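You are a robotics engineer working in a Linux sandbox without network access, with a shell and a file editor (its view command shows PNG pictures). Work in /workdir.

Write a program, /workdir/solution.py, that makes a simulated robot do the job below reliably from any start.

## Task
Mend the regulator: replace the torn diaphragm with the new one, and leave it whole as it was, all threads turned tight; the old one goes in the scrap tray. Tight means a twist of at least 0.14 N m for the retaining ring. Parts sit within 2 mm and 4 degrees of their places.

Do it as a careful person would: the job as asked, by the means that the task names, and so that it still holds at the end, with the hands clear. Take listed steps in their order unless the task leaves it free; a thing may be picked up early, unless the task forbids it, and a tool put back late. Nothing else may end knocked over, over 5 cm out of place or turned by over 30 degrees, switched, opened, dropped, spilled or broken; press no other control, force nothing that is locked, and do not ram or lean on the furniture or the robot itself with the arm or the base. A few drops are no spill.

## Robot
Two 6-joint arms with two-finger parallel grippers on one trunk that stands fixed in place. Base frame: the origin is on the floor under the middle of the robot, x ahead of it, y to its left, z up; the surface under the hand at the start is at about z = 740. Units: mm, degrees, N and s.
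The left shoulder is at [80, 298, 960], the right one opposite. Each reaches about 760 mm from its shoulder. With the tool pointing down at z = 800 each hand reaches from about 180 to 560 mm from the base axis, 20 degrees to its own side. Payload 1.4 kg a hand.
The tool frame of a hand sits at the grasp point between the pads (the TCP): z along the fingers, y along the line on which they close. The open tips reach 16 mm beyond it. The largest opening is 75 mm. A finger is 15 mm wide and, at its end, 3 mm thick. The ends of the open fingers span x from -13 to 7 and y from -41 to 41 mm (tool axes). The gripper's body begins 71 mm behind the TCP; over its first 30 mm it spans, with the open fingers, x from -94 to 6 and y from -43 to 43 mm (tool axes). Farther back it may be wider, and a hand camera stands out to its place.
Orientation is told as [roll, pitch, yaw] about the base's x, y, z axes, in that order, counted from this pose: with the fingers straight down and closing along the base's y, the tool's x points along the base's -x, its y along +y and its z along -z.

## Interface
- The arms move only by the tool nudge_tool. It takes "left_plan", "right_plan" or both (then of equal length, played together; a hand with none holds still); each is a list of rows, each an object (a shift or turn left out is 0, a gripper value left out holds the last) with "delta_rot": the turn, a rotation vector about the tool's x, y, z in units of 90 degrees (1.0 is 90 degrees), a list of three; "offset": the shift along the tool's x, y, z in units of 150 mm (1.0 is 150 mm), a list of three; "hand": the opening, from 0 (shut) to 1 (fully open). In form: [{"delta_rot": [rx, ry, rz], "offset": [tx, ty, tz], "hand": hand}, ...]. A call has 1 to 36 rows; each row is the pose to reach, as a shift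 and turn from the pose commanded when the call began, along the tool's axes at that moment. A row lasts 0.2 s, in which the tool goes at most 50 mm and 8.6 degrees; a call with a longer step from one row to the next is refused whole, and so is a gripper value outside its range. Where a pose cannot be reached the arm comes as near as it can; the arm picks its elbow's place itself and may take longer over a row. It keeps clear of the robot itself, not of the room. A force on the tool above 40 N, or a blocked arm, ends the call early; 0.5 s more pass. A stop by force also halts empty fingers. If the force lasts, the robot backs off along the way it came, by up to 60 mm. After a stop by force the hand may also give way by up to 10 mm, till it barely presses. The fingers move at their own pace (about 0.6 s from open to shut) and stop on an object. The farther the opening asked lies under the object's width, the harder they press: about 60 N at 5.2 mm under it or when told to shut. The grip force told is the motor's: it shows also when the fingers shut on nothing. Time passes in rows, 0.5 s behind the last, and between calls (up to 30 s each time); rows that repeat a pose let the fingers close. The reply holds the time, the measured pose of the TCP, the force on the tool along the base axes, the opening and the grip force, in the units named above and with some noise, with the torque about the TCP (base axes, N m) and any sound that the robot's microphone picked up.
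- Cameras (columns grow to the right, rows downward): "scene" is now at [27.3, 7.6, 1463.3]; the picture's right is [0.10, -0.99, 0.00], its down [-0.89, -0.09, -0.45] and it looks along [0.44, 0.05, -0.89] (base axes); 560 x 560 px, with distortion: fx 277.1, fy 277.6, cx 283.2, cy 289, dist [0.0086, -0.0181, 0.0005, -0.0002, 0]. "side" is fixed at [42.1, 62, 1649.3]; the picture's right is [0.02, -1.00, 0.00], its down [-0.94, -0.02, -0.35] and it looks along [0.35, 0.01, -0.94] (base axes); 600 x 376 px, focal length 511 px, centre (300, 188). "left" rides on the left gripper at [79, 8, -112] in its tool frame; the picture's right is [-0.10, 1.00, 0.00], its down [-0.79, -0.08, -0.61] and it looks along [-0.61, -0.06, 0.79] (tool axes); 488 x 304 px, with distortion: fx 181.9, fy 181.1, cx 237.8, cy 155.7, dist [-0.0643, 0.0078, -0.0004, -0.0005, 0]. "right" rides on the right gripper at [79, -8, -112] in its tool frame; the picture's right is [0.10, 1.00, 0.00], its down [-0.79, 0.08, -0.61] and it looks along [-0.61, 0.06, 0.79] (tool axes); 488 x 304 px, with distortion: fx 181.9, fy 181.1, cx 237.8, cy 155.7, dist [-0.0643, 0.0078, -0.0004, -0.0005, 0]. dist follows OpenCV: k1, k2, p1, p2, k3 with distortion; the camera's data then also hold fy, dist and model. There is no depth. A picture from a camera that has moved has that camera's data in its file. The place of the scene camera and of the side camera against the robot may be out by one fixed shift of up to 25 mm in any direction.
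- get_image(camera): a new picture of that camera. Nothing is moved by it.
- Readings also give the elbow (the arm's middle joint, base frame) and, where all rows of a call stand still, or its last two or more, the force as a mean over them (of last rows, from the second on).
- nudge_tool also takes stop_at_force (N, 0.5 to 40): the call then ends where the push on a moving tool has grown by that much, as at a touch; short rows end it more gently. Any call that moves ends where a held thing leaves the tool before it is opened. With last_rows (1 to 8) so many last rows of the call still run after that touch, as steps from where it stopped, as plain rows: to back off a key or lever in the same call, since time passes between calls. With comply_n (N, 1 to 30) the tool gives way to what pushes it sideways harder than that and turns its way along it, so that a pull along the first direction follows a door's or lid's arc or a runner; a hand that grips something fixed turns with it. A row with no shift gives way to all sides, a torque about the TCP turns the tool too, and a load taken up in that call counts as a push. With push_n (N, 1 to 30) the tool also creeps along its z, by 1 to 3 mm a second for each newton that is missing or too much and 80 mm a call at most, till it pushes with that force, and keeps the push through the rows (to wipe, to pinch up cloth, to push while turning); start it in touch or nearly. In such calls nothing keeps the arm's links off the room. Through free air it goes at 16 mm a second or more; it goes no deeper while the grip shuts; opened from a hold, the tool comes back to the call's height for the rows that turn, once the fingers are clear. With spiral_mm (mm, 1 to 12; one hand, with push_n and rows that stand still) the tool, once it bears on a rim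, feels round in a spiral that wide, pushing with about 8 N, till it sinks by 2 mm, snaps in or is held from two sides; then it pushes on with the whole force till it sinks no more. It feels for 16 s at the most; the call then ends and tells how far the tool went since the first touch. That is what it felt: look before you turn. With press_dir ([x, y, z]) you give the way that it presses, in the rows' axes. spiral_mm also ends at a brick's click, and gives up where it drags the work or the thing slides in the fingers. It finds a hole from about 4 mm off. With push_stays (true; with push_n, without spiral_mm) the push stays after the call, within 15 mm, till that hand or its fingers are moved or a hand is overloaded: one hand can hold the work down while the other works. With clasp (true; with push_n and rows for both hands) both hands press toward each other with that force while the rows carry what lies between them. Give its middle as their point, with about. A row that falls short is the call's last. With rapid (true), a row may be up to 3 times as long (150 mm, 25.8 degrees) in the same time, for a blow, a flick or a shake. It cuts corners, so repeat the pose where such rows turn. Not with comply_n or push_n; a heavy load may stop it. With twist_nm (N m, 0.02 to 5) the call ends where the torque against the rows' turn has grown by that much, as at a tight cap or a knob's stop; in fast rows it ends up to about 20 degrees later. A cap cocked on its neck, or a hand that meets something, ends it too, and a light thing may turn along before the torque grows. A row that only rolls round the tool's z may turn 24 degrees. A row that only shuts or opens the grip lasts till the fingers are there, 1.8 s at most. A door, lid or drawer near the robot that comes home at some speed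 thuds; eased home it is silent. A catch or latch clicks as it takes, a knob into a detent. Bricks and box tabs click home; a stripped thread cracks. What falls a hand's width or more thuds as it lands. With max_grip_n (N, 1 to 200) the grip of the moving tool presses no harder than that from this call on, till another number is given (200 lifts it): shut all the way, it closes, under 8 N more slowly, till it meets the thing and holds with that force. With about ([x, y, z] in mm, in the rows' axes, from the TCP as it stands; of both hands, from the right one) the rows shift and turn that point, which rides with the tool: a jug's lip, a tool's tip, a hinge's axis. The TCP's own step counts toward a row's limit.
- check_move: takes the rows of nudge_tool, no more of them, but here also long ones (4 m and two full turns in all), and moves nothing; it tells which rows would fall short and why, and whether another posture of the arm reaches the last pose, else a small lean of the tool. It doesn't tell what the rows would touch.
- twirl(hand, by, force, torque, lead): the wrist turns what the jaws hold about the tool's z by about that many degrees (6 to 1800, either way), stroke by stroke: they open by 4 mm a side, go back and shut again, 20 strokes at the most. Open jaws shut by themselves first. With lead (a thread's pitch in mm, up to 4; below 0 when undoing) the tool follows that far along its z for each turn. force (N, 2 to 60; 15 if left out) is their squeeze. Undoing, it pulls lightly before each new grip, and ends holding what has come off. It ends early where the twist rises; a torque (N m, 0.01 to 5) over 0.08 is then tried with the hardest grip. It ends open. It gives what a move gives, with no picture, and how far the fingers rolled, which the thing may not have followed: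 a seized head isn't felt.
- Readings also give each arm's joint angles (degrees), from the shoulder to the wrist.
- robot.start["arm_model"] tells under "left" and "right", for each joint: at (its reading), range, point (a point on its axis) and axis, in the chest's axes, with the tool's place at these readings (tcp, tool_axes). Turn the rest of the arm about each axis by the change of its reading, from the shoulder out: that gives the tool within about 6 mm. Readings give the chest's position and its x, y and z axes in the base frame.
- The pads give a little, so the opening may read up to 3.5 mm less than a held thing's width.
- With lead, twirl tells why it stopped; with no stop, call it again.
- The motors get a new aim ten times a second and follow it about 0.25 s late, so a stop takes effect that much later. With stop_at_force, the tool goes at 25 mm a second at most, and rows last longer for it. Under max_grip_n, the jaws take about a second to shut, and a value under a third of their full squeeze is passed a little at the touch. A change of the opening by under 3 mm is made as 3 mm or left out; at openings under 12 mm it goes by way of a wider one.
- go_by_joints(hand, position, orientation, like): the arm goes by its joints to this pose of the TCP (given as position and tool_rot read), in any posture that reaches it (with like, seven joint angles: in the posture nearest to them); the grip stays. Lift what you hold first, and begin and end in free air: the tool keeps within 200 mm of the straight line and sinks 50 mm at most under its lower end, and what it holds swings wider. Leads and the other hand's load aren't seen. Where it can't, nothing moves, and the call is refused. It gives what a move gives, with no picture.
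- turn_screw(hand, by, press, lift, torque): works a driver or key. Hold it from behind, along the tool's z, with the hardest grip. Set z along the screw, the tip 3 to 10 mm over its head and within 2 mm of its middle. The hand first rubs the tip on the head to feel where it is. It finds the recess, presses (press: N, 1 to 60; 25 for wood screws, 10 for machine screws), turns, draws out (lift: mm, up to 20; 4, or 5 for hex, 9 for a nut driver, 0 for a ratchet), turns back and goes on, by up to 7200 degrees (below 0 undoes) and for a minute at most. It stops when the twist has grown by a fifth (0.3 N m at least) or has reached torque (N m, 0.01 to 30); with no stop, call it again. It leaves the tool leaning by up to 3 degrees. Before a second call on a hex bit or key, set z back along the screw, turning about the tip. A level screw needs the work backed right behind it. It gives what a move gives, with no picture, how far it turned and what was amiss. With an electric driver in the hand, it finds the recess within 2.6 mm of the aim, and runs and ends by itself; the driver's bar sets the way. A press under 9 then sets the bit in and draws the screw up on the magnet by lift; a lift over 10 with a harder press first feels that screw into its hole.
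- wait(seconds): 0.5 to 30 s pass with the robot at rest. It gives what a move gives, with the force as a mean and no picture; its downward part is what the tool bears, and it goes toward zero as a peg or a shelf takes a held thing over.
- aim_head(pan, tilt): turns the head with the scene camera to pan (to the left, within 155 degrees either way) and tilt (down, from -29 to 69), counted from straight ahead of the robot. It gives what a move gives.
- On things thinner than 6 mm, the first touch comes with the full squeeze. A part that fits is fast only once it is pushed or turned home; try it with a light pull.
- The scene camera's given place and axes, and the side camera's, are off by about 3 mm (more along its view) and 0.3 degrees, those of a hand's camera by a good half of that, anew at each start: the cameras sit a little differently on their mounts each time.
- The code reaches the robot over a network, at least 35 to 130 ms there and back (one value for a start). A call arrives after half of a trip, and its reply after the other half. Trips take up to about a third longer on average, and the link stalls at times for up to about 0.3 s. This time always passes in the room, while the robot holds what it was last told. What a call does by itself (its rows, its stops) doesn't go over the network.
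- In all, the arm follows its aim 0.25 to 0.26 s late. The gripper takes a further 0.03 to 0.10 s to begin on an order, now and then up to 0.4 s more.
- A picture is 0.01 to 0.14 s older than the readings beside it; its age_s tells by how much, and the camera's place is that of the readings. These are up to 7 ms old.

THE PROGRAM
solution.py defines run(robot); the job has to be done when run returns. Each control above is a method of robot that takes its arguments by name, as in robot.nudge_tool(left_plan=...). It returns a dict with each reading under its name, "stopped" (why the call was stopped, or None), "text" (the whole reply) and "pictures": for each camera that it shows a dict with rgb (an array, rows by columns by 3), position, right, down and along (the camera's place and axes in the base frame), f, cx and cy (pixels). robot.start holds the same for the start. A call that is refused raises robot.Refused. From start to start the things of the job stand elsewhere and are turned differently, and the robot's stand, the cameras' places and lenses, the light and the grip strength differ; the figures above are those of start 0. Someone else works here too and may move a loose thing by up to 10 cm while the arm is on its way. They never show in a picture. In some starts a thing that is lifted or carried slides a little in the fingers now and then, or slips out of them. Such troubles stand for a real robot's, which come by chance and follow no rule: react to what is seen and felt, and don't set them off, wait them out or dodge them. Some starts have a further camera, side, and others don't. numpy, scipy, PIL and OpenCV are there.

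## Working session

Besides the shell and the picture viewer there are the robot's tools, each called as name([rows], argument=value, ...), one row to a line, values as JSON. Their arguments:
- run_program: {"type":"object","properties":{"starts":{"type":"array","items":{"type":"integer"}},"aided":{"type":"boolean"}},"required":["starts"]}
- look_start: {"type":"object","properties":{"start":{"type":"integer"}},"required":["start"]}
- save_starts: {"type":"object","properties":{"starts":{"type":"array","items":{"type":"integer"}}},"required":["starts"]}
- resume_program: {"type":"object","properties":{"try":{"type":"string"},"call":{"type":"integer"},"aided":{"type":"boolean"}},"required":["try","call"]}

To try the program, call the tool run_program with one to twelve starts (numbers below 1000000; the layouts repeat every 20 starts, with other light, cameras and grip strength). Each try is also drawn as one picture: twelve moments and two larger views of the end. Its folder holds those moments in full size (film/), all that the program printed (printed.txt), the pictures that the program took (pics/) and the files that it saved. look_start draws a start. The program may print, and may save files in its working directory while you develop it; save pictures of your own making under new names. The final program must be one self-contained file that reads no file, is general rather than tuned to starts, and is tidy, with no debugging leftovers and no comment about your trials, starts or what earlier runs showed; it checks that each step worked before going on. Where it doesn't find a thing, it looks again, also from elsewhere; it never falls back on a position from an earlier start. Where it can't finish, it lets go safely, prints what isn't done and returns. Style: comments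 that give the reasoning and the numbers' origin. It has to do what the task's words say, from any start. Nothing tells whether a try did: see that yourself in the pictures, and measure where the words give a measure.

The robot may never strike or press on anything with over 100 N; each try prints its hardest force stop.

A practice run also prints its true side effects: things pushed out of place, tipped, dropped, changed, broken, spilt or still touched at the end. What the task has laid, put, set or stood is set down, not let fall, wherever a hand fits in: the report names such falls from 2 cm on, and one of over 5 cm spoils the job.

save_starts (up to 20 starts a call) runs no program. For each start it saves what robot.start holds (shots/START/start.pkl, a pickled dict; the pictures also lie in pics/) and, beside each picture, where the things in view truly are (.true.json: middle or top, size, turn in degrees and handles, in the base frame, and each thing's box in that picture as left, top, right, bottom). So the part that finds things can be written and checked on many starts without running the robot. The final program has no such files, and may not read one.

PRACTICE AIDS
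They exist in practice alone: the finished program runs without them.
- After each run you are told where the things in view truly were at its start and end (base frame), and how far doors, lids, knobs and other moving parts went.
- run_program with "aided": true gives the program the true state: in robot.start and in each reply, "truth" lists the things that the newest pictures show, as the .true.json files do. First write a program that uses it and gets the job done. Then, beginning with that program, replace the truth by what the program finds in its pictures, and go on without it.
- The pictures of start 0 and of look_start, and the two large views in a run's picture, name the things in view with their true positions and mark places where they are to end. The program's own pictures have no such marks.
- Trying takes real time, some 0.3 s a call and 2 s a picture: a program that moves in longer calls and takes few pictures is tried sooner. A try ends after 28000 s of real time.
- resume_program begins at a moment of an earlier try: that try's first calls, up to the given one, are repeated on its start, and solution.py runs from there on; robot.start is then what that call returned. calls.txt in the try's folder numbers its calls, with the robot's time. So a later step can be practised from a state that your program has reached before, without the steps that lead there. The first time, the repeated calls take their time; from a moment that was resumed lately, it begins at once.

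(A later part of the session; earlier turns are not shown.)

```bash
cd /workdir; cat src/d_parts.py
```

```text
# ------------------------------------------------------------ finding the parts

MAT, BLACK, YELLOW, BLUE, TAN, GREY, RED, MIRROR = range(8)
# Per material: log(red / green), log(blue / green) and log(green), each less the mat's, which
# takes out the camera's cast and exposure; then the spreads of these three over many cameras.
COLOURS = np.float32([[-.015, 0, -.2, .045, .04, .35], [.1, .02, -1.65, .12, .09, .3], [.37, -1.5, -.35, .08, .45, .45],
                      [-.5, .4, -.55, .17, .1, .45], [.32, -.39, -.3, .07, .09, .35],
                      [.145, -.04, -.25, .045, .045, .38], [1.25, -.13, -1, .3, .1, .45]])

# Each thing as a few cylinders: material of the end face and of the wall, bore and outer
# radius, extent along the axis, and for the case's side tubes the bearing of that axis.
Piece = namedtuple('Piece', 'face wall bore radius start end bearing', defaults=[None])
BOSS = [Piece(GREY, GREY, 0, 13.2, 2.8, 3), Piece(GREY, GREY, 0, 5.8, 3, 12.8)]
SHAPES = {
    'ring': [Piece(GREY, MIRROR, 26.4, 29.3, 0, 11), Piece(GREY, MIRROR, 19.4, 29.1, 11, 13.6)],
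    'cover': [Piece(YELLOW, YELLOW, 0, 23.4, .5, 4), Piece(YELLOW, YELLOW, 0, 13.5, 4, 20.7)],
    'old': [Piece(TAN, TAN, 0, 23.2, .5, 2.9)] + BOSS,
    'new': [Piece(BLUE, BLUE, 0, 23.2, .5, 2.9)] + BOSS,
    'case': [Piece(BLACK, BLACK, 0, 28.9, 2, 25.3), Piece(BLACK, BLACK, 23.65, 25.8, 25.3, 35.4),
             Piece(BLACK, BLACK, 0, 14.5, 24, 63, 180), Piece(BLACK, BLACK, 0, 11, 24, 44, 90),
             Piece(MIRROR, MIRROR, 0, 9, 24, 48, -90)],
    'tray': [Piece(RED, RED, 0, 53, 0, 4), Piece(RED, RED, 49, 53, 4, 28)],     # its box, taken as round
}
TUBE_Z = 13.5
Thing = namedtuple('Thing', 'pieces foot R')
Match = namedtuple('Match', 'score thing values material visible')
SHIFT, TILT, SPIN = np.eye(6)[:2], 3 * np.eye(6)[3:5], 2 * np.eye(6)[5:]
SEEN = .45


def cast(eye, points, things):
    """The material that the eye sees toward each point, and how far off, in units of that way."""
    material, depth = np.full(points.shape[:-1], MAT), np.full(points.shape[:-1], np.inf)
    for thing in things:
        for piece in thing.pieces:
            origin, R = thing.foot, thing.R
            if piece.bearing is not None:
                origin, R = origin + TUBE_Z * R[:, 2], R @ rot(piece.bearing * UP) @ rot([0, 90, 0])
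            o, d = (eye - origin) @ R, (points - eye) @ R + 1e-9
            ends = (piece.start - o[2]) / d[..., 2], (piece.end - o[2]) / d[..., 2]
            across = d[..., 0] ** 2 + d[..., 1] ** 2
            closest = -(d[..., :2] @ o[:2]) / across
            hole, half = (np.sqrt(np.maximum(0, closest ** 2 + (r * r - o[:2] @ o[:2]) / across))
                          for r in (piece.bore, piece.radius))
            enter = np.maximum(np.minimum(*ends), closest - half)
            enter = np.where(abs(enter - closest) < hole, closest + hole, enter)
            hit = enter < np.minimum(np.minimum(np.maximum(*ends), closest + half), depth)
            material[hit] = np.where(enter == np.minimum(*ends), piece.face, piece.wall)[hit]
            depth[hit] = enter[hit]
    return material, depth


def likeness(view, mat):
    """Per pixel and material, how much the pixel looks like it; all zero on the fingers."""
    log = np.log((cv2.GaussianBlur(view.rgb, (0, 0), .5) + 4) / (mat_colour(view, mat) + 4))
    tone = np.dstack([log[..., 0] - log[..., 1], log[..., 2] - log[..., 1], log[..., 1]])
    like = np.dstack([(1 + (((tone - row[:3]) / row[3:]) ** 2).sum(2) / 4) ** -4 for row in COLOURS])
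    like /= like.sum(2, keepdims=True) + .003
    # Polished walls mostly mirror the mat.
    like = np.dstack([like, like[..., MAT] + .6 * (like[..., BLACK] + like[..., GREY])])
    if view.hand:
        tcp, R, width = view.hand
        fingers = np.zeros(like.shape[:2], np.uint8)
        for side in (1, -1):
            points = (np.vstack(FINGER + [[[-50, 0, -50], [-50, 24, -60]]]) + [0, width / 2, 0]) * [1, side, 1]
            cv2.fillConvexPoly(fingers, cv2.convexHull(view.project(tcp + points @ R.T).round().astype(np.int32)), 1)
        like[cv2.dilate(fingers, np.ones((3, 3))) > 0] = 0
    return like


def sample(view, points):
    uv = np.clip(view.project(points), -1e4, 1e4).astype(np.float32)
    return np.dstack([cv2.remap(view.like[..., k:k + 4], uv, None, cv2.INTER_LINEAR) for k in (0, 4)])


def frame(view, thing):
    """The middle and half width of a level square that holds the thing's picture, with a border."""
    top = max(piece.end for piece in thing.pieces if piece.bearing is None)
    radius = max(piece.radius if piece.bearing is None else piece.end for piece in thing.pieces)
    middle = thing.foot + top / 2 * thing.R[:, 2]
    return middle, radius + 7 + top / 2 * min(2, apart(middle, view.t) / max(view.t[2] - middle[2], 1))


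def marks(material):
    """The materials that tell a thing from its surroundings."""
    return [m for m in np.unique(material) if m not in (MAT, MIRROR) and (material == m).mean() > .01]


def search(view, thing, reach, mat, held=()):
    """The thing, shifted by up to reach to where each of its materials stands out best."""
    middle, half = frame(view, thing)
    half, step = 2 * round(half / 2), 2
    material = cast(view.t, grid(middle, half, step), [thing])[0]
    points = grid(middle, half + 2 * round(reach / 2), step)
    like = sample(view, points) * np.isinf(cast(view.t, points, held)[1])[..., None]
    feet = grid(thing.foot, 2 * round(reach / 2), step)
    score = np.zeros(feet.shape[:2])
    for m in marks(material):
        pattern = np.where(material == m, 1 / (material == m).sum(), -1 / (material != m).sum())
        score += cv2.matchTemplate(like[..., m].astype(np.float32), pattern.astype(np.float32), cv2.TM_CCORR)
    score[mat.margin(feet) < -20] = -1      # the leaflet beyond the mat shows the same parts
    return thing._replace(foot=feet.reshape(-1, 3)[score.argmax()])


def refine(view, guesses, others, steps):
    """Nudge the best guesses by ever smaller steps (shifts in mm, turns in degrees) while the match improves.

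    Returns the thing and, for the worst of its materials, the share of its visible area that shows it.
    """
    middle, half = frame(view, guesses[0])
    points = grid(middle, half, half / 55)
    like, points = sample(view, points).reshape(-1, 8), points.reshape(-1, 3)
    behind, depth = cast(view.t, points, others)

    def match(thing):
        material, own = cast(view.t, points, [thing])
        values = like[np.arange(len(like)), np.where(own < depth, material, behind)]
        return Match(values.sum(), thing, values, material, own < depth)

    def descend(best):
        for size in (2, 1, .5, .25):
            for _ in range(4):
                before = best
                for step in np.r_[steps, -steps] * size:
                    pieces, foot, R = best.thing
                    best = max(best, match(Thing(pieces, foot + step[:3], rot(step[3:]) @ R)), key=score)
                if best is before:
                    break
        return best

    score = attrgetter('score')
    _, thing, values, material, visible = max(map(descend, sorted(map(match, guesses), key=score)[-2:]), key=score)
    visible &= like.sum(1) > .05
    # What is hidden does not count against a thing, unless hardly any of it shows.
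    return thing, min([values[visible & (material == m)].sum()
                       / max((visible & (material == m)).sum(), .15 * (material == m).sum())
                       for m in marks(material)], default=0)


def tilt(thing):
    return np.degrees(np.arccos(min(1, thing.R[2, 2])))


class Bench:
    """Where the things are, as last seen."""

    def __init__(self, mat):
        self.mat = mat
        self.things = {name: Thing(SHAPES[name], level(mat.centre, z), np.eye(3))
                       for name, z in (('case', MAT_Z), ('tray', MAT_Z), ('new', STAND_Z))}
        self.stand = None                       # top of the new diaphragm's post
        self.stack = ['old', 'cover', 'ring']   # the parts on the case, from the bottom up
        self.undone = 0.                        # degrees by which the ring is short of tight
        self.rests = {'new': 'stand'}           # what each other part lies flat on; None if askew or held

    def place(self, name):
        if name not in self.stack:
            return self.things[name].foot
        turns = np.clip(self.undone, 0, THREAD_DEGREES) / 360
        return level(self.place('case'), RING_TIGHT_Z + PITCH * turns if name == 'ring' else PARTS[name].seat)

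    def thing(self, name):
        if name in self.stack:
            return Thing(SHAPES[name], self.place(name), np.eye(3))
        if name != 'case':
            return self.things[name]
        lifts = {part: self.place(part)[2] - MAT_Z for part in self.stack}
        return self.things['case']._replace(pieces=SHAPES['case'] + [
            piece._replace(start=piece.start + lift, end=piece.end + lift)
            for part, lift in lifts.items() for piece in SHAPES[part]])

    def case_yaw(self):
        return rotvec(self.things['case'].R)[2]

    def top(self):
        """The height that a carried part has to clear."""
        return max([NECK_Z] + [self.place(name)[2] + PARTS[name].height for name in self.stack])

    def lies_on(self, name):
        return 'case' if name in self.stack else self.rests.get(name)

    def supports(self, name, view, foot):
        """What a part seen toward this point may lie on; that sets its height, and so its place."""
        found = {}
        for support, z, centre, radius in (('case', PARTS[name].seat, self.place('case'), 14),
                                           ('stand', STAND_Z, self.stand, 14),
                                           ('tray', TRAY_FLOOR_Z, self.place('tray'), 45), ('mat', MAT_Z, None, 0)):
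            point = view.t + (foot - view.t) * (z - view.t[2]) / (foot[2] - view.t[2])
            if centre is None or apart(point, centre) < radius:
                found[z] = support, point
        return found

    def observe(self, view, name, reach, held=()):
        """Look for a thing within reach of where it was; tells whether it is there."""
        name = 'case' if name in self.stack else name
        last = self.thing(name)
        found = Thing([piece for piece in last.pieces if piece.bearing is None], last.foot, np.eye(3))
        for within in (reach, 10):              # the second time as seen from the right direction
            found = search(view, found, within, self.mat, held)
        others = list(held) + [self.thing(other) for other in self.things
                               if other != name and self.rests.get(other, True)
                               and apart(self.place(other), found.foot) < 130]
        if name == 'case':
            guesses = [last._replace(foot=found.foot, R=rot(yaw * UP)) for yaw in range(0, 360, 15)]
            found, share = refine(view, guesses + [last], others, np.r_[SHIFT, SPIN])
        elif name == 'tray':
            found, share = refine(view, [found], others, 2 * SHIFT)
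        else:
            supports = self.supports(name, view, found.foot)
            found, share = refine(view, [found._replace(foot=point) for _, point in supports.values()], others, SHIFT)
            rest = supports[min(supports, key=lambda z: abs(z - found.foot[2]))][0]
            tilted, tilted_share = refine(view, [found], others, np.r_[SHIFT, TILT])
            self.dbg = rest, tilt(tilted), tilted.foot - found.foot, share, tilted_share
            if share > SEEN:
                self.rests[name] = rest
        self.share = share
        if share > SEEN:
            self.things[name] = found
        return share > SEEN
```

```bash
cd /workdir; cat src/e_arm.py
```

```text
# --------------------------------------------------------------------- the arms

JOINTS = [0, 1, 3, 4, 5, 6]                             # the third reading is no joint
PLAY = np.array([.13, .39, .23, .23, .1, .19])          # degrees by which friction holds a joint back
STIFFNESS = np.array([75., 75, 75, 10, 10, 10])         # N m per radian, from pressing with known bends
MID_POSTURE = np.array([0., 45, 85, 35, 90, 0])
GRIP_POINT = np.array([.5, 0, 12])                      # between the pads, 4 mm from their tips
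# The arm's errors and their likely sizes: joint zeros, their drift with posture, a part that is
# new in each posture, the arm's place against the mat, and the camera's shift and turn on the hand.
ZERO, DRIFT, LOCAL, BASE, MOUNT, TURN = (slice(a, b) for a, b in
                                         ((0, 6), (6, 12), (12, 18), (18, 21), (21, 24), (24, 27)))
SPREAD = np.r_[[2.5] * 6, [.7] * 6, [.12] * 6, [10, 10, 2], [1.7, 1, 2], [.2] * 3]


class Arm:
    """One arm, told to move its true grip point; it learns its errors from each picture."""

    def __init__(self, job, side):
        self.job, self.side = job, side
        model = job.reading['arm_model'][side]
        chest, axes = np.array(job.reading['chest position']), np.array(job.reading['chest axes']).T
        self.q0 = np.array(model['at'])[JOINTS]
        self.range = np.array(model['range'])[JOINTS]
        self.points = np.array(model['point'])[JOINTS] @ axes.T + chest
        self.axes = np.array(model['axis'])[JOINTS] @ axes.T
        self.axes /= np.linalg.norm(self.axes, axis=1)[:, None]
        self.tcp = axes @ model['tcp'] + chest
        self.tool = Rotation.from_matrix(axes @ np.array(model['tool_axes']).T).as_matrix()
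        self.errors, self.covariance = np.zeros(27), np.diag(SPREAD ** 2)
        self.q_seen, self.calibrated = self.q0, False
        self.start_from_reading()

    def read(self, name):
        return np.array(self.job.reading[self.side + '_' + name], float)

    @property
    def q(self):
        return self.read('joint angles')[JOINTS]

    def chain(self, q):
        """TCP, tool axes, and each joint's point and axis, as the robot reckons them."""
        R, t, points, axes = np.eye(3), np.zeros(3), [], []
        for axis, point, angle in zip(self.axes, self.points, q - self.q0):
            points.append(R @ point + t)
            axes.append(R @ axis)
            turn = rot(axis * angle)
            t, R = t + R @ (point - turn @ point), R @ turn
        return R @ self.tcp + t, R @ self.tool, np.array(points), np.array(axes)

    def true_chain(self, q):
        e = self.errors
        tcp, R, points, axes = self.chain(q + e[ZERO] + e[DRIFT] * np.radians(q - MID_POSTURE) + e[LOCAL])
        return tcp + e[BASE], R, points + e[BASE], axes

    def corrected(self, place, axes):
        """A frame on the hand, as read, carried over to where it truly is."""
        (tcp, R), (true_tcp, true_R) = self.chain(self.q)[:2], self.true_chain(self.q)[:2]
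        return true_tcp + true_R @ R.T @ (place - tcp), true_R @ R.T @ axes

    def read_pose(self):
        turn = Rotation.from_euler('xyz', self.read('tool_rot'), degrees=True).as_matrix()
        return self.read('position'), turn @ down(0, 0)

    def pose(self):
        return self.corrected(*self.read_pose())

    def at(self):
        """The true grip point and tool axes."""
        tcp, R = self.pose()
        return tcp + R @ GRIP_POINT, R

    def aimed(self):
        tcp, R = self.true_chain(self.aim)[:2]
        return tcp + R @ GRIP_POINT, R

    def solve(self, point, R, q):
        """Joint readings near q that bring the grip point to this pose, and whether they do."""
        for _ in range(20):
            tcp, now, points, axes = self.true_chain(q)
            miss = np.r_[point - R @ GRIP_POINT - tcp, rotvec(R @ now.T)]
            if abs(miss).max() < .02:
                break
            J = np.r_[np.radians(np.cross(axes, tcp - points)).T, axes.T]
            step = np.linalg.solve(J.T @ J + 1e-3 * np.eye(6), J.T @ miss)
            q = q + step * min(1, 25 / abs(step).max())
        return q, abs(miss).max() < .5

    def bearing(self, point):
        """The yaw at which the wrist stands straight over this point."""
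        way = point - self.points[0]
        return np.degrees(np.arctan2(way[1], way[0]))

    def can_reach(self, point, yaw, lean):
        R = down(yaw, lean)
        q, solved = self.solve(point, R, np.r_[self.axes[0, 2] * self.bearing(point), MID_POSTURE[1:]])
        camera = point + R @ [79, 0, -124]
        # Keep the elbow bent, all joints off their stops, and the camera off the robot's own plate.
        return (solved and q[2] > 32 and (q > self.range[:, 0] + 4).all() and (q < self.range[:, 1] - 4).all()
                and (camera[0] > 195 or camera[2] > 925))

    # Moving.  Rows count from the last command, so that is kept here; it leads
    # the aim by the joints' play and by the bend that gives the wanted push.

    def start_from_reading(self):
        self.command, self.aim = self.read_pose(), self.solve(*self.at(), self.q)[0]
        self.lead, self.bias, self.push = np.zeros(6), np.zeros(6), 0

    def follow(self, path, hold=0):
        """Run through (grip point, tool axes, downward push) and rest for hold rows."""
        (tcp0, R0), rows = self.command, []
        aim, lead, touching = self.aim, self.lead, self.push > 0 or path[-1][2] > 0
        for point, R, push in path:
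            q, solved = self.solve(point, R, aim)
            if not solved:
                raise Trouble('the %s hand does not reach' % self.side)
            aim, lead = q, np.clip(lead + 2 * (q - aim), -PLAY, PLAY)
            points, axes = self.true_chain(q)[2:]
            J = np.r_[np.cross(axes, point - points).T, axes.T]
            # The first newtons come from aiming straight down, 2 mm each, as there may be no touch
            # yet.  The rest come from the joint bends that give a force with no sideways part.
            light = min(push, 3)
            bend = np.linalg.solve(J, [0, 0, -2 * light, 0, 0, 0]) - J[2] * (push - light) / 1000 / STIFFNESS
            tcp, R = self.chain(q + lead + self.bias + np.degrees(bend))[:2]
            rows.append({'offset': list(R0.T @ (tcp - tcp0) / 150), 'delta_rot': list(rotvec(R0.T @ R) / 90)})
        turns = np.diff([[0, 0, 0]] + [row['delta_rot'] for row in rows], axis=0)
        stopped = self.job.call('nudge_tool', **{self.side + '_plan': rows + rows[-1:] * hold},
                                rapid=bool(np.linalg.norm(turns, axis=1).max() > 8 / 90))
        self.command, self.aim, self.lead, self.push = (tcp, R), aim, lead, push
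        if stopped:
            self.start_from_reading()       # a stop sets the command to the measured pose
        elif not touching:
            self.bias = self.bias + .4 * np.clip(aim - self.solve(*self.at(), self.q)[0], -1, 1)
        return stopped

    def move(self, point, R, push=0, step=25, turn_step=16, hold=0):
        """A straight move, in rows of at most step mm and turn_step degrees."""
        (start, R0), push0 = self.aimed(), self.push
        # The yaw is taken the way round that the wrist can go: through the arm's own bearing.
        yaw0, yaw = (wrap(np.degrees(np.arctan2(-axes[0, 1], axes[1, 1])) - self.bearing(at)) + self.bearing(at)
                     for at, axes in ((start, R0), (point, R)))
        tilt = rotvec(R0.T @ rot((yaw0 - yaw) * UP) @ R)
        count = int(np.ceil(max(1, np.linalg.norm(point - start) / step, abs(push - push0) / 6,
                                (abs(yaw - yaw0) + np.linalg.norm(tilt)) / turn_step)))
        path = [(start + (point - start) * s, rot((yaw - yaw0) * s * UP) @ R0 @ rot(tilt * s),
                 push0 + (push - push0) * s) for s in np.arange(1, count + 1) / count]
        for first in range(0, count, 32):
            stopped = self.follow(path[first:first + 32], hold)
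            if stopped:
                return stopped
        return None

    def settle(self, point, R, within=.8, step=20):
        """Move, then correct for what friction has kept back."""
        for _ in range(5):
            self.move(point, R, step=step)
            miss = self.at()[0] - point
            if np.hypot(*miss[:2]) < within and abs(miss[2]) < 1.5 * within:
                break

    def relax(self):
        """Stop pushing, and stay where the hand is."""
        point, R = self.aimed()
        self.move(level(point, self.at()[0][2] + .15 * self.push), R)   # links give 0.15 mm per N, unread
        self.move(*self.at())

    def jaws(self, opening, squeeze=200):
        """Open or shut; returns the width reached."""
        for _ in range(4):
            width = self.read('width')
            if abs(width - opening) < 1.5:
                break
            self.job.call('nudge_tool', **{self.side + '_plan': [{'hand': opening / 75}]}, max_grip_n=squeeze)
            if abs(self.read('width') - width) < .5 or self.read('grasp_force') > .8 * min(squeeze, 50):
                break
        return self.read('width')

    def park(self):
        """Up and out to its own side, clear of the work and of the head camera's view."""
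        point, R = self.aimed()
        if point[2] < 850:
            self.move(level(point, 860), R)
        self.move(np.array([300, 370 * np.sign(self.points[0, 1]), 950]), down(0, 0), step=35)

    # Seeing.

    def place_camera(self, view, given):
        """Set the view's pose from the arm's errors; returns its derivatives by them."""
        t, R = self.corrected(*given)
        _, tool, points, axes = self.true_chain(self.q)
        view.t, view.R = t + tool @ self.errors[MOUNT], rot(tool @ self.errors[TURN]) @ R
        J = np.zeros((6, 27))
        J[:, ZERO] = J[:, LOCAL] = np.r_[np.radians(np.cross(axes, view.t - points)).T, axes.T]
        J[:, DRIFT] = J[:, ZERO] * np.radians(self.q - MID_POSTURE)
        J[:3, BASE], J[:3, MOUNT], J[3:, TURN] = np.eye(3), tool, tool
        return J

    def learn(self, view, given, find_edges, reaches, on_hand):
        """One step of an iterated Kalman filter, with edges sought ever closer."""
        prior, certainty = self.errors, np.linalg.inv(self.covariance)
        for reach in reaches:
            J = self.place_camera(view, given)
            points, seen, normal, weight = find_edges(reach)
            for scale in np.repeat([reach / 1.5, reach / 3, reach / 6], 2):
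                tcp, R = self.pose()
                world = tcp + points @ R.T if on_hand else points
                residual, A = jacobian(
                    lambda d: ((view.project(world, view.t + d[:3], rot(d[3:]) @ view.R) - seen) * normal).sum(1), 6)
                A = A @ J
                if on_hand:
                    A[:, :MOUNT.start] = 0      # the fingers move with the camera
                w = .6 * weight * robust(residual, scale)
                H = A.T @ (A * w[:, None]) + certainty
                self.errors = self.errors - np.linalg.solve(H, A.T @ (w * residual) + certainty @ (self.errors - prior))
                J = self.place_camera(view, given)
        self.covariance = np.linalg.inv(H)
        return int((abs(residual) < .7).sum())

    def look(self, fingers=False):
        """A picture with its true camera pose."""
        view = self.job.picture(self.side)
        given = view.t, view.R
        kept = np.ones(27)
        kept[LOCAL] = np.exp(-abs(self.q - self.q_seen).max() / 15)
        self.q_seen, self.errors = self.q, self.errors * kept
        self.covariance = self.covariance * np.outer(kept, kept) + np.diag(SPREAD ** 2 * (1 - kept ** 2))
        if fingers:
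            self.learn(view, given, lambda reach: finger_edges(view, *self.pose(), self.read('width'), reach),
                       (9, 5, 3), True)
        J = self.place_camera(view, given)
        doubt = np.sqrt(np.diag(J @ self.covariance @ J.T)[3:].max())
        view.edges = self.learn(view, given, lambda reach: mat_edges(view, self.job.board, reach),
                                (36, 12, 4, 3) if doubt > 1.2 else (10, 4, 3), False)
        view.hand = self.pose() + (self.read('width'),)
        return view

    def calibrate(self, centre):
        """Four pictures from well above the work, with the wrist turned differently."""
        yaw = self.bearing(centre)
        centre = self.points[0] + heading(yaw) * np.clip(apart(centre, self.points[0]), 380, 470)
        for back, z, turn, opening in ((50, 910, 0, 75), (50, 870, 40, 30), (50, 870, -40, 30), (0, 840, 0, 75)):
            self.move(level(centre - back * heading(yaw), z), down(yaw + turn, 13), step=35)
            self.jaws(opening)
            edges = self.look(fingers=True).edges
        if edges < 30:
            raise Trouble("the %s hand's camera does not find the mat's edges" % self.side)
        self.calibrated = True
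```

```bash
cd /workdir; cat src/f_job.py; cat src/z_aid.py src/z_truth.py
```

```text
# ---------------------------------------------------------------------- the job

LEANS = (13, 20, 26, 32)        # 13 degrees sets the fingertips' corner down; more reaches farther
RUN_PUSH = 10.                  # N that keep the case still while the ring runs free
FIRM_PUSH = 27.                 # the mat then holds about 0.26 N m
TIGHT = .2                      # the 0.14 N m asked, and a margin for the wrist's friction


class Job:
    def __init__(self, robot):
        self.robot, self.reading = robot, robot.start
        self.arms = [Arm(self, 'left'), Arm(self, 'right')]
        self.arm = None                     # the one at work; the other is parked
        self.board = None                   # middle of the mat
        self.foot, self.yaw = {}, {}        # where things were last seen
        self.stack = ['old', 'cover', 'ring']
        self.threaded = True
        self.held, self.hang = None, None   # the part in the fingers, and its foot from the grip point

    def call(self, name, **arguments):
        self.reading = getattr(self.robot, name)(**arguments)
        return self.reading['stopped']

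    def picture(self, camera):
        return View(self.robot.get_image(camera=camera)['pictures'][camera])

    # Where things are.

    def place(self, name):
        if name not in self.stack:
            return self.foot[name]
        return level(self.foot['case'], RING_TIGHT_Z if name == 'ring' and self.threaded else PARTS[name].seat)

    def top(self):
        """The height that a carried part has to clear."""
        return max([NECK_Z] + [self.place(name)[2] + PARTS[name].height for name in self.stack])

    def obstacles(self, but):
        """Everything on the mat, as discs."""
        case = self.foot['case']
        discs = [(case, 48), (case - 45 * heading(self.yaw['case']), 32), (self.foot['tray'], 71), (self.stand, 23)]
        return discs + [(self.foot[name], part.radius) for name, part in PARTS.items()
                        if name not in self.stack and name != but]

    def free_spot(self, name):
        """A place on the mat with room for the open fingers, near the case and within easy reach."""
        steps = [np.arange(-half + 45, half - 44, 5) for half in MAT_HALF]
        spots = np.stack(np.meshgrid(*steps), -1).reshape(-1, 2) + self.board
        spots = np.c_[spots, np.full(len(spots), MAT_Z)]
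        room = np.min([apart(spots, centre) - radius for centre, radius in self.obstacles(name)], 0)
        reach = apart(spots, self.arm.points[0])
        cost = (np.maximum(0, 62 - room) * 10 + apart(spots, self.foot['case'])
                + 3 * np.maximum(0, abs(reach - 380) - 70) + 3 * np.maximum(0, 320 - spots[:, 0]))
        return spots[cost.argmin()]

    # Choosing a hand and its attitude.

    def use_hand(self, *points):
        """The hand at work if it reaches these points easily, else the one that is nearer."""
        reach = {arm: max(apart(point, arm.points[0]) for point in points) for arm in self.arms}
        arm = self.arm if self.arm and reach[self.arm] < 490 else min(self.arms, key=reach.get)
        if arm is not self.arm:
            if self.arm:
                self.arm.park()
            self.arm = arm
            if not arm.calibrated:
                arm.calibrate(self.foot['case'])
            self.travel(level(points[0], 850), self.attitude(points[0], self.lean_for(*points)))

    def yaw_for(self, point, lean):
        bearing = self.arm.bearing(point)
        for turn in (0, 25, -25, 50, -50, 75, -75):
            if all(self.arm.can_reach(level(point, z), bearing + turn, lean) for z in (point[2] + 10, 835)):
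                return bearing + turn
        return None

    def lean_for(self, *points):
        """A held part has to stay level, so one lean serves for a whole carry."""
        for lean in LEANS:
            if all(self.yaw_for(point, lean) is not None for point in points):
                return lean
        raise Trouble('the work is out of reach')

    def attitude(self, point, lean):
        yaw = self.yaw_for(point, lean)
        if yaw is None:
            raise Trouble('the work is out of reach')
        return down(yaw, lean)

    def swing_for(self):
        """The lean and half stroke with which the wrist can go round the ring."""
        ring = self.place('ring')
        for lean, swing in ((13, 88), (13, 66), (20, 66), (26, 55), (32, 44), (32, 30)):
            if all(self.arm.can_reach(level(ring, z), self.arm.bearing(ring) + turn, lean)
                   for turn in (-swing, 0, swing) for z in (785, 825)):
                return lean, swing
        raise Trouble('the ring is out of reach')

    def travel(self, point, R):
        """Up if need be, across, and down."""
        start, R0 = self.arm.aimed()
        clear = self.top() + 5 + (-self.hang[2] if self.held else 8)
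        if apart(start, point) > 12:
            if start[2] < clear - 1:
                self.go(level(start, clear), R0, step=10)
            if point[2] < clear - 1:
                self.go(level(point, clear), R)
        self.go(point, R)

    def go(self, point, R, **options):
        stopped = self.arm.move(point, R, **options)
        self.check_hold()
        if stopped:
            raise Trouble('the hand was stopped: %s' % stopped)

    def check_hold(self):
        if self.held and self.arm.read('width') < PARTS[self.held].width - 5:
            raise Slipped

    # Taking and putting.

    def grip_point(self, name, R):
        lean = np.arccos(-R[2, 2])
        # The fingertip's corner is 3 mm beyond and 6 mm beside the grip point: 4.3 mm down at 13 degrees.
        return self.place(name) + UP * (PARTS[name].grip + 3 * np.cos(lean) + 6 * np.sin(lean) - 4.3)

    def grasp(self, name, attitude, heights=(32, 16)):
        """Come down on the part, looking on the way, and shut the fingers on it."""
        part, arm = PARTS[name], self.arm
        for _ in range(3):
            arm.jaws(part.opening)
            for height in heights:
                for _ in range(5):
                    R = attitude(self.place(name))
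                    aim = self.grip_point(name, R)
                    self.travel(aim + height * UP, R)
                    self.find(name)
                    if apart(aim, self.place(name)) < 4:
                        break
                else:
                    raise Trouble('the %s does not stay in one place' % part.title)
            arm.settle(self.grip_point(name, R), R, step=8)
            if abs(arm.jaws(0, part.squeeze) - part.width) < 2.5:
                return
            arm.jaws(part.opening)
            self.go(arm.aimed()[0] + 30 * UP, R, step=10)
        raise Trouble('the fingers get no proper hold of the %s' % part.title)

    def hold(self, name, gripped_at):
        self.foot[name] = self.place(name)
        self.held, self.hang = name, self.foot[name] - gripped_at
        if name in self.stack:
            self.stack.remove(name)

    def lift(self, name):
        point, R = self.arm.at()
        self.hold(name, point)
        self.go(point + 12 * UP, R, step=4)

    def let_go(self):
        name, arm = self.held, self.arm
        arm.relax()
        self.foot[name] = arm.at()[0] + self.hang
        self.held = None
        arm.jaws(PARTS[name].opening)
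        point, R = arm.aimed()
        self.go(point + 32 * UP, R, step=8)

    def bring_over(self, target, attitude, heights):
        """Hold the part's foot at these heights over a target that is looked for anew each time."""
        for height in heights:
            for _ in range(5):
                aim = target(None)
                R = attitude(aim)
                self.turn_hang(R)
                self.travel(level(aim, height) - self.hang, R)
                view = self.arm.look()
                self.see_held(view)
                if apart(aim, target(view)) < 4:
                    break
            else:
                raise Trouble('the place for the %s keeps changing' % PARTS[self.held].title)
        return R

    def turn_hang(self, R):
        self.hang = R @ self.arm.aimed()[1].T @ self.hang

    def set_down(self, target, lean):
        R = self.bring_over(target, lambda point: self.attitude(point, lean), [self.top() + 5])
        aim = target(None)
        self.go(aim - self.hang + 6 * UP, R, step=8)
        self.go(aim - self.hang, R, push=3, step=3)     # the push finds the surface within 6 mm
        self.let_go()

    def seat(self, attitude):
        """Lower the held part into or onto the neck until it lies home, and leave it pressed."""
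        name, arm = self.held, self.arm

        def case(view):
            if view:
                self.find('case', view)
            return self.foot['case']

        clear = self.top() + 5
        for heights in ([clear + 18, clear], [clear], [clear]):
            R = self.bring_over(case, attitude, heights)
            home = level(self.foot['case'], PARTS[name].seat) - self.hang
            arm.settle(level(home, NECK_Z + 4 - self.hang[2]), R, within=.6, step=8)
            self.go(home, R, push=2, step=3)
            # The play is under a millimetre: circle under a light push until the part drops in.
            for radius in (1.2, 2.2, 3.2, None):
                self.check_hold()
                if arm.at()[0][2] < home[2] + 2:
                    return
                if radius:
                    arm.follow([(home + radius * heading(a), R, 2) for a in range(0, 421, 30)] + [(home, R, 2)])
            self.go(level(home, clear - self.hang[2]), R, step=4)
        raise Trouble('the %s does not go home' % PARTS[name].title)

    def carry(self, name, goal):
        """Bring a part to the mat, the tray or the case, and see that it got there."""
        for _ in range(5):
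            try:
                places = [self.place(name)] + ([self.foot[goal]] if goal != 'mat' else [])
                if not self.held:
                    self.use_hand(*places)
                    lean = self.lean_for(*places)
                    self.grasp(name, lambda point: self.attitude(point, lean))
                    self.lift(name)
                lean = np.degrees(np.arccos(-self.arm.aimed()[1][2, 2]))
                if goal == 'case':
                    self.seat(lambda point: self.attitude(point, lean))
                    self.let_go()
                elif goal == 'tray':
                    self.set_down(self.tray_floor, lean)
                else:
                    spot = self.free_spot(name)
                    self.set_down(lambda view: spot, lean)
            except Slipped:
                self.lost(name)
            if self.lies(name) == goal:
                return
        raise Trouble('the %s does not get to the %s' % (PARTS[name].title, goal))

    def tray_floor(self, view):
        if view:
            self.find('tray', view)
        return level(self.foot['tray'], TRAY_FLOOR_Z)

    def lost(self, name):
        print('The %s slipped out of the fingers; looking for it.' % PARTS[name].title)
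        point, R = self.arm.aimed()
        self.foot[name], self.held = level(point, MAT_Z), None
        self.go(level(point, max(point[2], 835)), R)
        self.arm.jaws(PARTS[name].opening)

    # The ring.

    def stroke(self, start, turn, lean, push, parts=1):
        """Turn the gripped ring while pressing the case onto the mat; yields the twist after each part."""
        arm = self.arm
        point = arm.at()[0] if not arm.push else arm.aimed()[0]
        self.go(point, down(start, lean), push=push)
        for share in np.arange(1, parts + 1) / parts:
            self.go(point, down(start + turn * share, lean), push=push, hold=3 * (parts > 1), turn_step=11)
            yield -np.sign(turn) * arm.read('wrist_torque')[2]

    def regrip_ring(self, sign):
        """Take the ring with the wrist wound back for a stroke in this direction."""
        self.use_hand(self.foot['case'])
        lean, swing = self.swing_for()
        start = self.arm.bearing(self.foot['case']) - sign * swing
        self.grasp('ring', lambda point: down(start, lean), heights=(24,))
        return start, 2 * swing * sign, lean

    def release_ring(self):
        """Let go, rise, and tell how far the case has turned since it was last seen."""
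        before = self.yaw['case']
        self.arm.relax()
        self.arm.jaws(75)
        point, R = self.arm.aimed()
        self.go(point + 24 * UP, R, step=8)
        self.find('case')
        return wrap(self.yaw['case'] - before)

    def unscrew(self):
        undone, push = 0, FIRM_PUSH
        for _ in range(24):
            start, turn, lean = self.regrip_ring(1)
            if undone < 20:
                turn = min(turn, 60)        # a ring that sticks would only drag the case round
            list(self.stroke(start, turn, lean, push))
            dragged = self.release_ring()
            if dragged % 360 > turn - 25 and dragged % 360 < turn + 60:
                push = min(push + 5, 35) if push > RUN_PUSH else FIRM_PUSH
                continue
            undone, push = undone + turn - dragged, RUN_PUSH
            if undone > THREAD_DEGREES + 60 and self.ring_comes_off():
                return
        raise Trouble('the retaining ring does not come off')

    def ring_comes_off(self):
        """Lift the ring a little; a case that rises with it is still on the thread."""
        lean = self.lean_for(self.foot['case'])
        self.threaded = False
        self.grasp('ring', lambda point: self.attitude(point, lean), heights=(24,))
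        point, R = self.arm.at()
        self.go(point + 10 * UP, R, step=3)
        if self.case_lifted():
            self.go(point, R, push=2, step=3)
            self.release_ring()
            self.threaded = True
            return False
        self.hold('ring', point)
        return True

    def screw_on(self):
        self.threaded = True
        done = 0
        for _ in range(24):
            start, turn, lean = self.regrip_ring(-1)
            if done < THREAD_DEGREES - 120:
                turn = max(turn, done - THREAD_DEGREES + 70)
                list(self.stroke(start, turn, lean, RUN_PUSH))
                dragged = -self.release_ring() % 360
                done = THREAD_DEGREES if 45 < dragged < 20 - turn else done - turn - wrap(dragged)
                continue
            # The twist grows by about 0.01 N m a degree until the case slides on the mat.
            firm = 0
            for twist in self.stroke(start, turn, lean, FIRM_PUSH, parts=int(-turn // 11)):
                firm = firm + 1 if twist >= TIGHT else 0
                if firm == 2:
                    self.release_ring()
                    return twist
            self.release_ring()
        raise Trouble('the retaining ring does not get tight')

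    def square_up(self, yaw):
        """Turn the whole regulator back; its own weight holds far too little to loosen the ring."""
        for _ in range(4):
            turn = wrap(yaw - self.yaw['case'])
            if abs(turn) < 8:
                return
            lean, swing = self.swing_for()
            turn = np.clip(turn, -2 * swing, 2 * swing)
            start = self.arm.bearing(self.foot['case']) - turn / 2
            self.grasp('ring', lambda point: down(start, lean), heights=(24,))
            point = self.arm.at()[0]
            for z, share in ((4, 0), (4, .5), (4, 1)):
                self.go(point + z * UP, down(start + turn * share, lean), step=3)
            self.go(point, down(start + turn, lean), push=2, step=3)
            self.release_ring()

    def steps(self):
        return [('find the work', self.survey),
                ('unscrew the retaining ring', self.unscrew),
                ('lay the ring aside', lambda: self.carry('ring', 'mat')),
                ('lift the purge cover out', lambda: self.carry('cover', 'mat')),
                ('put the torn diaphragm in the scrap tray', lambda: self.carry('old', 'tray')),
                ('put the new diaphragm in', lambda: self.carry('new', 'case')),
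                ('put the purge cover back', lambda: self.carry('cover', 'case')),
                ('set the ring on the neck', lambda: self.carry('ring', 'case')),
                ('turn the ring tight', self.screw_on),
                ('set the regulator straight', lambda: self.square_up(self.first_yaw))]


import pickle, time, traceback
np.set_printoptions(precision=2,suppress=True,linewidth=200)
LOG=[]
NAMES={'ring':'retaining ring','cover':'purge cover','old':'torn diaphragm','new':'new diaphragm','case':'regulator case','tray':'scrap tray'}
def true_of(truth,name):
    for t in truth or []:
        if t['name']==NAMES.get(name,name):
            c=np.array(t['centre']); yaw=wrap(t['yaw']+90); c[2]=t['foot_top_z'][0]
            if name=='case': c=c+rot(yaw*UP)@[17,2,0]
            return c,yaw,t['tilt']
class Logged:
    truth=None; step=''
    def call(s,name,**k):
        st=super().call(name,**k); o=s.reading; a,b=o['text'].split('time_s',1); ex=(a+b.split('head pan, tilt')[-1].split(']',1)[-1]).replace('\n',' ; ').strip(' ;')
        if ex: print('   !!',o['time_s'],ex[:300])
        return st
    def picture(s,camera):
        o=s.robot.get_image(camera=camera); s.truth=o.get('truth'); pic=o['pictures'][camera]; v=View(pic)
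        LOG.append(dict(cam=camera,pic=dict(pic),view=v,truth=s.truth,step=s.step,stack=list(s.stack),held=s.held,threaded=s.threaded,board=s.board,foot={k:np.array(x) for k,x in s.foot.items()},yaw=dict(s.yaw),hang=s.hang,
                        reading={k:x for k,x in s.reading.items() if k not in('pictures','text','truth','arm_model')}))
        return v
    def st(s,tag):
        a=s.arm; g,R=a.at(); print('  %-14s t%.0f #%d %s'%(tag,s.reading['time_s'],len(LOG)-1,a.side),g,'aim',g-a.aimed()[0],'yaw %.0f'%np.degrees(np.arctan2(-R[0,1],R[1,1])),'F',a.read('force'),'T',a.read('wrist_torque'),'w',a.read('width'),a.read('grasp_force'))
    def stroke(s,*a,**k):
        for t in super().stroke(*a,**k): s.st('twist %.2f'%t); yield t
    def release_ring(s):
        d=super().release_ring(); r,c=true_of(s.truth,'ring'),true_of(s.truth,'case'); print('  case turned %.1f'%d,s.foot['case'],'true rel',r and c and (wrap(r[1]-c[1]),c)); return d
    def grasp(s,name,*a,**k): super().grasp(name,*a,**k); s.st('grasp '+name)
    def let_go(s): s.st('let go '+s.held); super().let_go()
def dump():
    for e in LOG:
        v=e.pop('view',None)
        if v: e.update(t=v.t,R=v.R,hand=getattr(v,'hand',None),edges=getattr(v,'edges',None))
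    pickle.dump(LOG,open('log.pkl','wb'))
class Aided(Logged,Job):
    def survey(s):
        for a in s.arms: a.park()
        s.picture('scene'); s.board=true_of(s.truth,'regulator job board')[0][:2]
        for n in('case','tray','new'): s.foot[n],s.yaw[n],_=true_of(s.truth,n)
        s.stand=s.foot['new'].copy(); s.first_yaw=s.yaw['case']
    def find(s,name,view=None):
        view=view or s.arm.look()
        if name in s.stack: name='case'
        t=true_of(s.truth,name)
        if not t: print('   not in view',name); s.picture('scene'); t=true_of(s.truth,name)
        if not t: return
        if name=='case':
            for n in s.stack:
                u=true_of(s.truth,n)
                if u: t=(level(u[0],MAT_Z),)+t[1:]
        if apart(t[0],s.foot[name])>5 or t[2]>3: print('   MOVED',name,s.foot[name],t)
        s.foot[name],s.yaw[name]=t[:2]
    def see_held(s,view):
        t=true_of(s.truth,s.held); h=t[0]-s.arm.at()[0]; print('   held',s.held,h,'tilt',t[2],'edges',view.edges)
        if np.linalg.norm(h-s.hang)>15: raise Slipped
        s.hang=h
    def case_lifted(s):
        s.arm.look(); return true_of(s.truth,'case')[0][2]>MAT_Z+4
    def lies(s,name):
        s.find(name); p=s.foot[name]; t=true_of(s.truth,name)
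        if apart(p,s.foot['case'])<5 and abs(p[2]-PARTS[name].seat)<1.6: s.stack.append(name); w='case'
        else: w='tray' if apart(p,s.foot['tray'])<50 and p[2]<760 else 'mat' if p[2]<753 else None
        print('  lies',name,w,t); return w
def run(robot):
    job=Aided(robot); LOG.append(dict(cam=None,start={k:x for k,x in robot.start.items() if k!='pictures'}))
    try:
        for title,step in job.steps():
            job.step=title; print(title,job.reading['time_s']); step()
        job.arm.park(); job.picture('scene')
    except Exception: traceback.print_exc(file=__import__('sys').stdout)
    dump()
```

```bash
cd /workdir; cat dev/data.py; cat tmp/obs.py tmp/obs2.py
```

```text
import pickle,glob,sys,numpy as np,cv2,os
sys.path.insert(0,'/workdir/dev')
from viz import savem
def build(*files):
    ns={}
    for f in files: exec(compile(open('/workdir/src/'+f).read(),f,'exec'),ns)
    return ns
S=build('a_head.py','b_things.py','c_view.py',*(['d_parts.py'] if os.path.exists('/workdir/src/d_parts.py') else []),'z_aid.py')
globals().update({k:v for k,v in S.items() if not k.startswith('__')})
def runs(pat='0[12][90]_*'): return sorted(r for r in glob.glob('/workdir/runs/'+pat) if os.path.exists(r+'/log.pkl') and int(os.path.basename(r)[:3])>=19)
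def load(r):
    L=pickle.load(open(r+'/log.pkl','rb'))
    for k,e in enumerate(L): e['k']=k; e['run']=os.path.basename(r)
    return L[1:]
def view(e):
    v=View(e['pic']); v.t,v.R=e['t'],e['R']; v.hand=e['hand']; return v
def crop(v,p,half=50,sc=4,gamma=1):
    u=v.project(p); l,t=int(u[0])-half,int(u[1])-half
    im=cv2.copyMakeBorder(v.rgb,400,400,400,400,0)
    l,t=int(np.clip(l,-390,v.rgb.shape[1]+200)),int(np.clip(t,-390,v.rgb.shape[0]+200))
    im=im[t+400:t+400+2*half,l+400:l+400+2*half]
    im=(255*(im/255)**gamma).astype(np.uint8)
    return cv2.resize(im,None,fx=sc,fy=sc,interpolation=cv2.INTER_CUBIC),(l,t)
def label(im,s): cv2.putText(im,s,(3,14),0,.45,(255,0,255),1,cv2.LINE_AA); return im
def true_scene(e):
    out={}
    for n in('case','ring','cover','old','new'):
        t=true_of(e['truth'],n)
        if t: out[n]=(t[0],rot(t[1]*UP),t[2])
    return out
def hand_view(e):
    v=view(e)
    if e['hand'] is not None: v.hand=(e['hand'][0],e['hand'][1],float(e['hand'][2]))
    return v
def pixel_points(v,uv):
    K=np.array([[v.f[0],0,v.c[0]],[0,v.f[1],v.c[1]],[0,0,1]])
    n=cv2.undistortPointsIter(np.asarray(uv,float).reshape(-1,1,2),K,v.dist,None,None,(3,30,1e-9)).reshape(-1,2)
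    return (v.t+np.c_[n,np.ones(len(n))]@v.R.T*100).reshape(uv.shape[:-1]+(3,))
SEAT={'cover':782,'old':779,'new':779}
def mat_of(e):
    b=e['board']
    if b is None: b=true_of(e['truth'],'regulator job board')[0]
    return Mat(b[:2],b[2] if len(b)==3 and abs(b[2])<90 else 0)
def things_of(e):
    return {n:Thing(SHAPES[n],f,R) for n,(f,R,t) in true_scene(e).items()}
def assembly(e,foot,yaw):
    P=list(SHAPES['case']); sc=true_scene(e)
    for n in e['stack']:
        dz=(sc['ring'][0][2] if n=='ring' and n in sc else SEAT.get(n,780))-MAT_Z
        P+=[p._replace(start=p.start+dz,end=p.end+dz) for p in SHAPES[n]]
    return Thing(P,foot,rot(yaw*UP))
def yaw_of(R): return np.degrees(np.arctan2(R[1,0],R[0,0]))
def tilt_of(R): return np.degrees(np.arccos(np.clip(R[2,2],-1,1)))
import sys,time; sys.path.insert(0,'/workdir/dev')
from data import *
part=int(sys.argv[1]); rng=np.random.default_rng(part); out=[]
for ri,run in list(enumerate(runs()))[part::2]:
  known={}; stand=None
  for e in load(run):
    known.update(true_scene(e)); t=true_of(e['truth'],'tray')
    if t: known['tray']=(t[0],np.eye(3),0)
    if stand is None: stand=known['new'][0]
    if e['cam']=='scene' or e['k']<5: continue
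    if e['step'].startswith(('unscrew','turn the')) and e['k']%3: continue
    v=hand_view(e); mat=mat_of(e); v.like=likeness(v,mat); sc=true_scene(e)
    for n in ('case','tray','ring','cover','old','new'):
        if n not in known or n in e['stack'] or n==e['held'] or (n not in sc and n!='tray'): continue
        f,R,tl=known[n]
        if apart(f,v.hand[0])>25: continue
        if n=='case' and e['hand'][2]<60 and 'ring' in e['stack']: continue
        if n=='case' and any(m not in e['stack'] and m!=e['held'] and apart(sc[m][0],f)<20 for m in sc if m!='case'): continue
        b=Bench(mat); b.stand=stand; b.stack=list(e['stack']); b.things={}; b.rests={}
        if 'ring' in sc and 'ring' in b.stack: b.undone=(sc['ring'][0][2]-778)/1.5*360
        for m,(f2,R2,t2) in known.items():
            if m not in b.stack and m!=e['held']: b.things[m]=Thing(SHAPES[m],f2,R2 if m=='case' else np.eye(3))
        held=[Thing(SHAPES[e['held']],known[e['held']][0],np.eye(3))] if e['held'] else []
        b.things[n]=Thing(SHAPES[n],f+np.r_[rng.uniform(-50,50,2),0],rot(rng.uniform(0,360)*UP) if n=='case' else np.eye(3))
        t0=time.time(); b.dbg=None; ok=b.observe(v,n,110,held); g=b.things[n]
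        way=level(f-v.t,0); way/=np.linalg.norm(way); d=g.foot-f
        out.append(dict(run=e['run'],k=e['k'],n=n,held=e['held'],stack=e['stack'],ok=ok,err=np.array([d@way,d@np.cross(UP,way),d[2]]),yaw=wrap(yaw_of(g.R)-yaw_of(R)),share=b.share,dbg=b.dbg,tilt=tl,t=time.time()-t0))
pickle.dump(out,open('tmp/obs%d.pkl'%part,'wb'))
import pickle,numpy as np,collections
np.set_printoptions(precision=2,suppress=True,linewidth=200)
out=sum((pickle.load(open('tmp/obs%d.pkl'%k,'rb')) for k in(0,1)),[])
G=collections.defaultdict(list)
for o in out: G[o['n'],str(o['held']),str(len(o['stack'])) if o['n']=='case' else o['dbg'][0] if o['dbg'] else ''].append(o)
for k,O in sorted(G.items()):
    bad=[o for o in O if not o['ok'] or abs(o['err']).max()>(3 if k[0]!='tray' else 12) or o['tilt']>2 or (k[0]=='case' and abs(o['yaw'])>5)]; O=[o for o in O if not any(o is b for b in bad)]
    if O:
        E=np.array([o['err'][:2] for o in O]); sh=[o['share'] for o in O]
        print(k,len(O),E.mean(0),E.std(0),abs(E).max(0),'share %.2f %.2f'%(min(sh),np.median(sh)),'t %.1f'%np.mean([o['t'] for o in O]),
          'yaw %.1f %.1f'%(np.mean([o['yaw'] for o in O]),np.std([o['yaw'] for o in O])) if k[0]=='case' else 'tilt %s'%np.percentile([o['dbg'][1] for o in O],[50,90,100]) if O[0]['dbg'] else '')
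    for o in bad: print('     BAD',k,o['run'],o['k'],o['ok'],o['err'],'%.0f %.2f'%(o['yaw'],o['share']),o['tilt'],o['dbg'] and [o['dbg'][0],np.hstack(o['dbg'][1:])])
```

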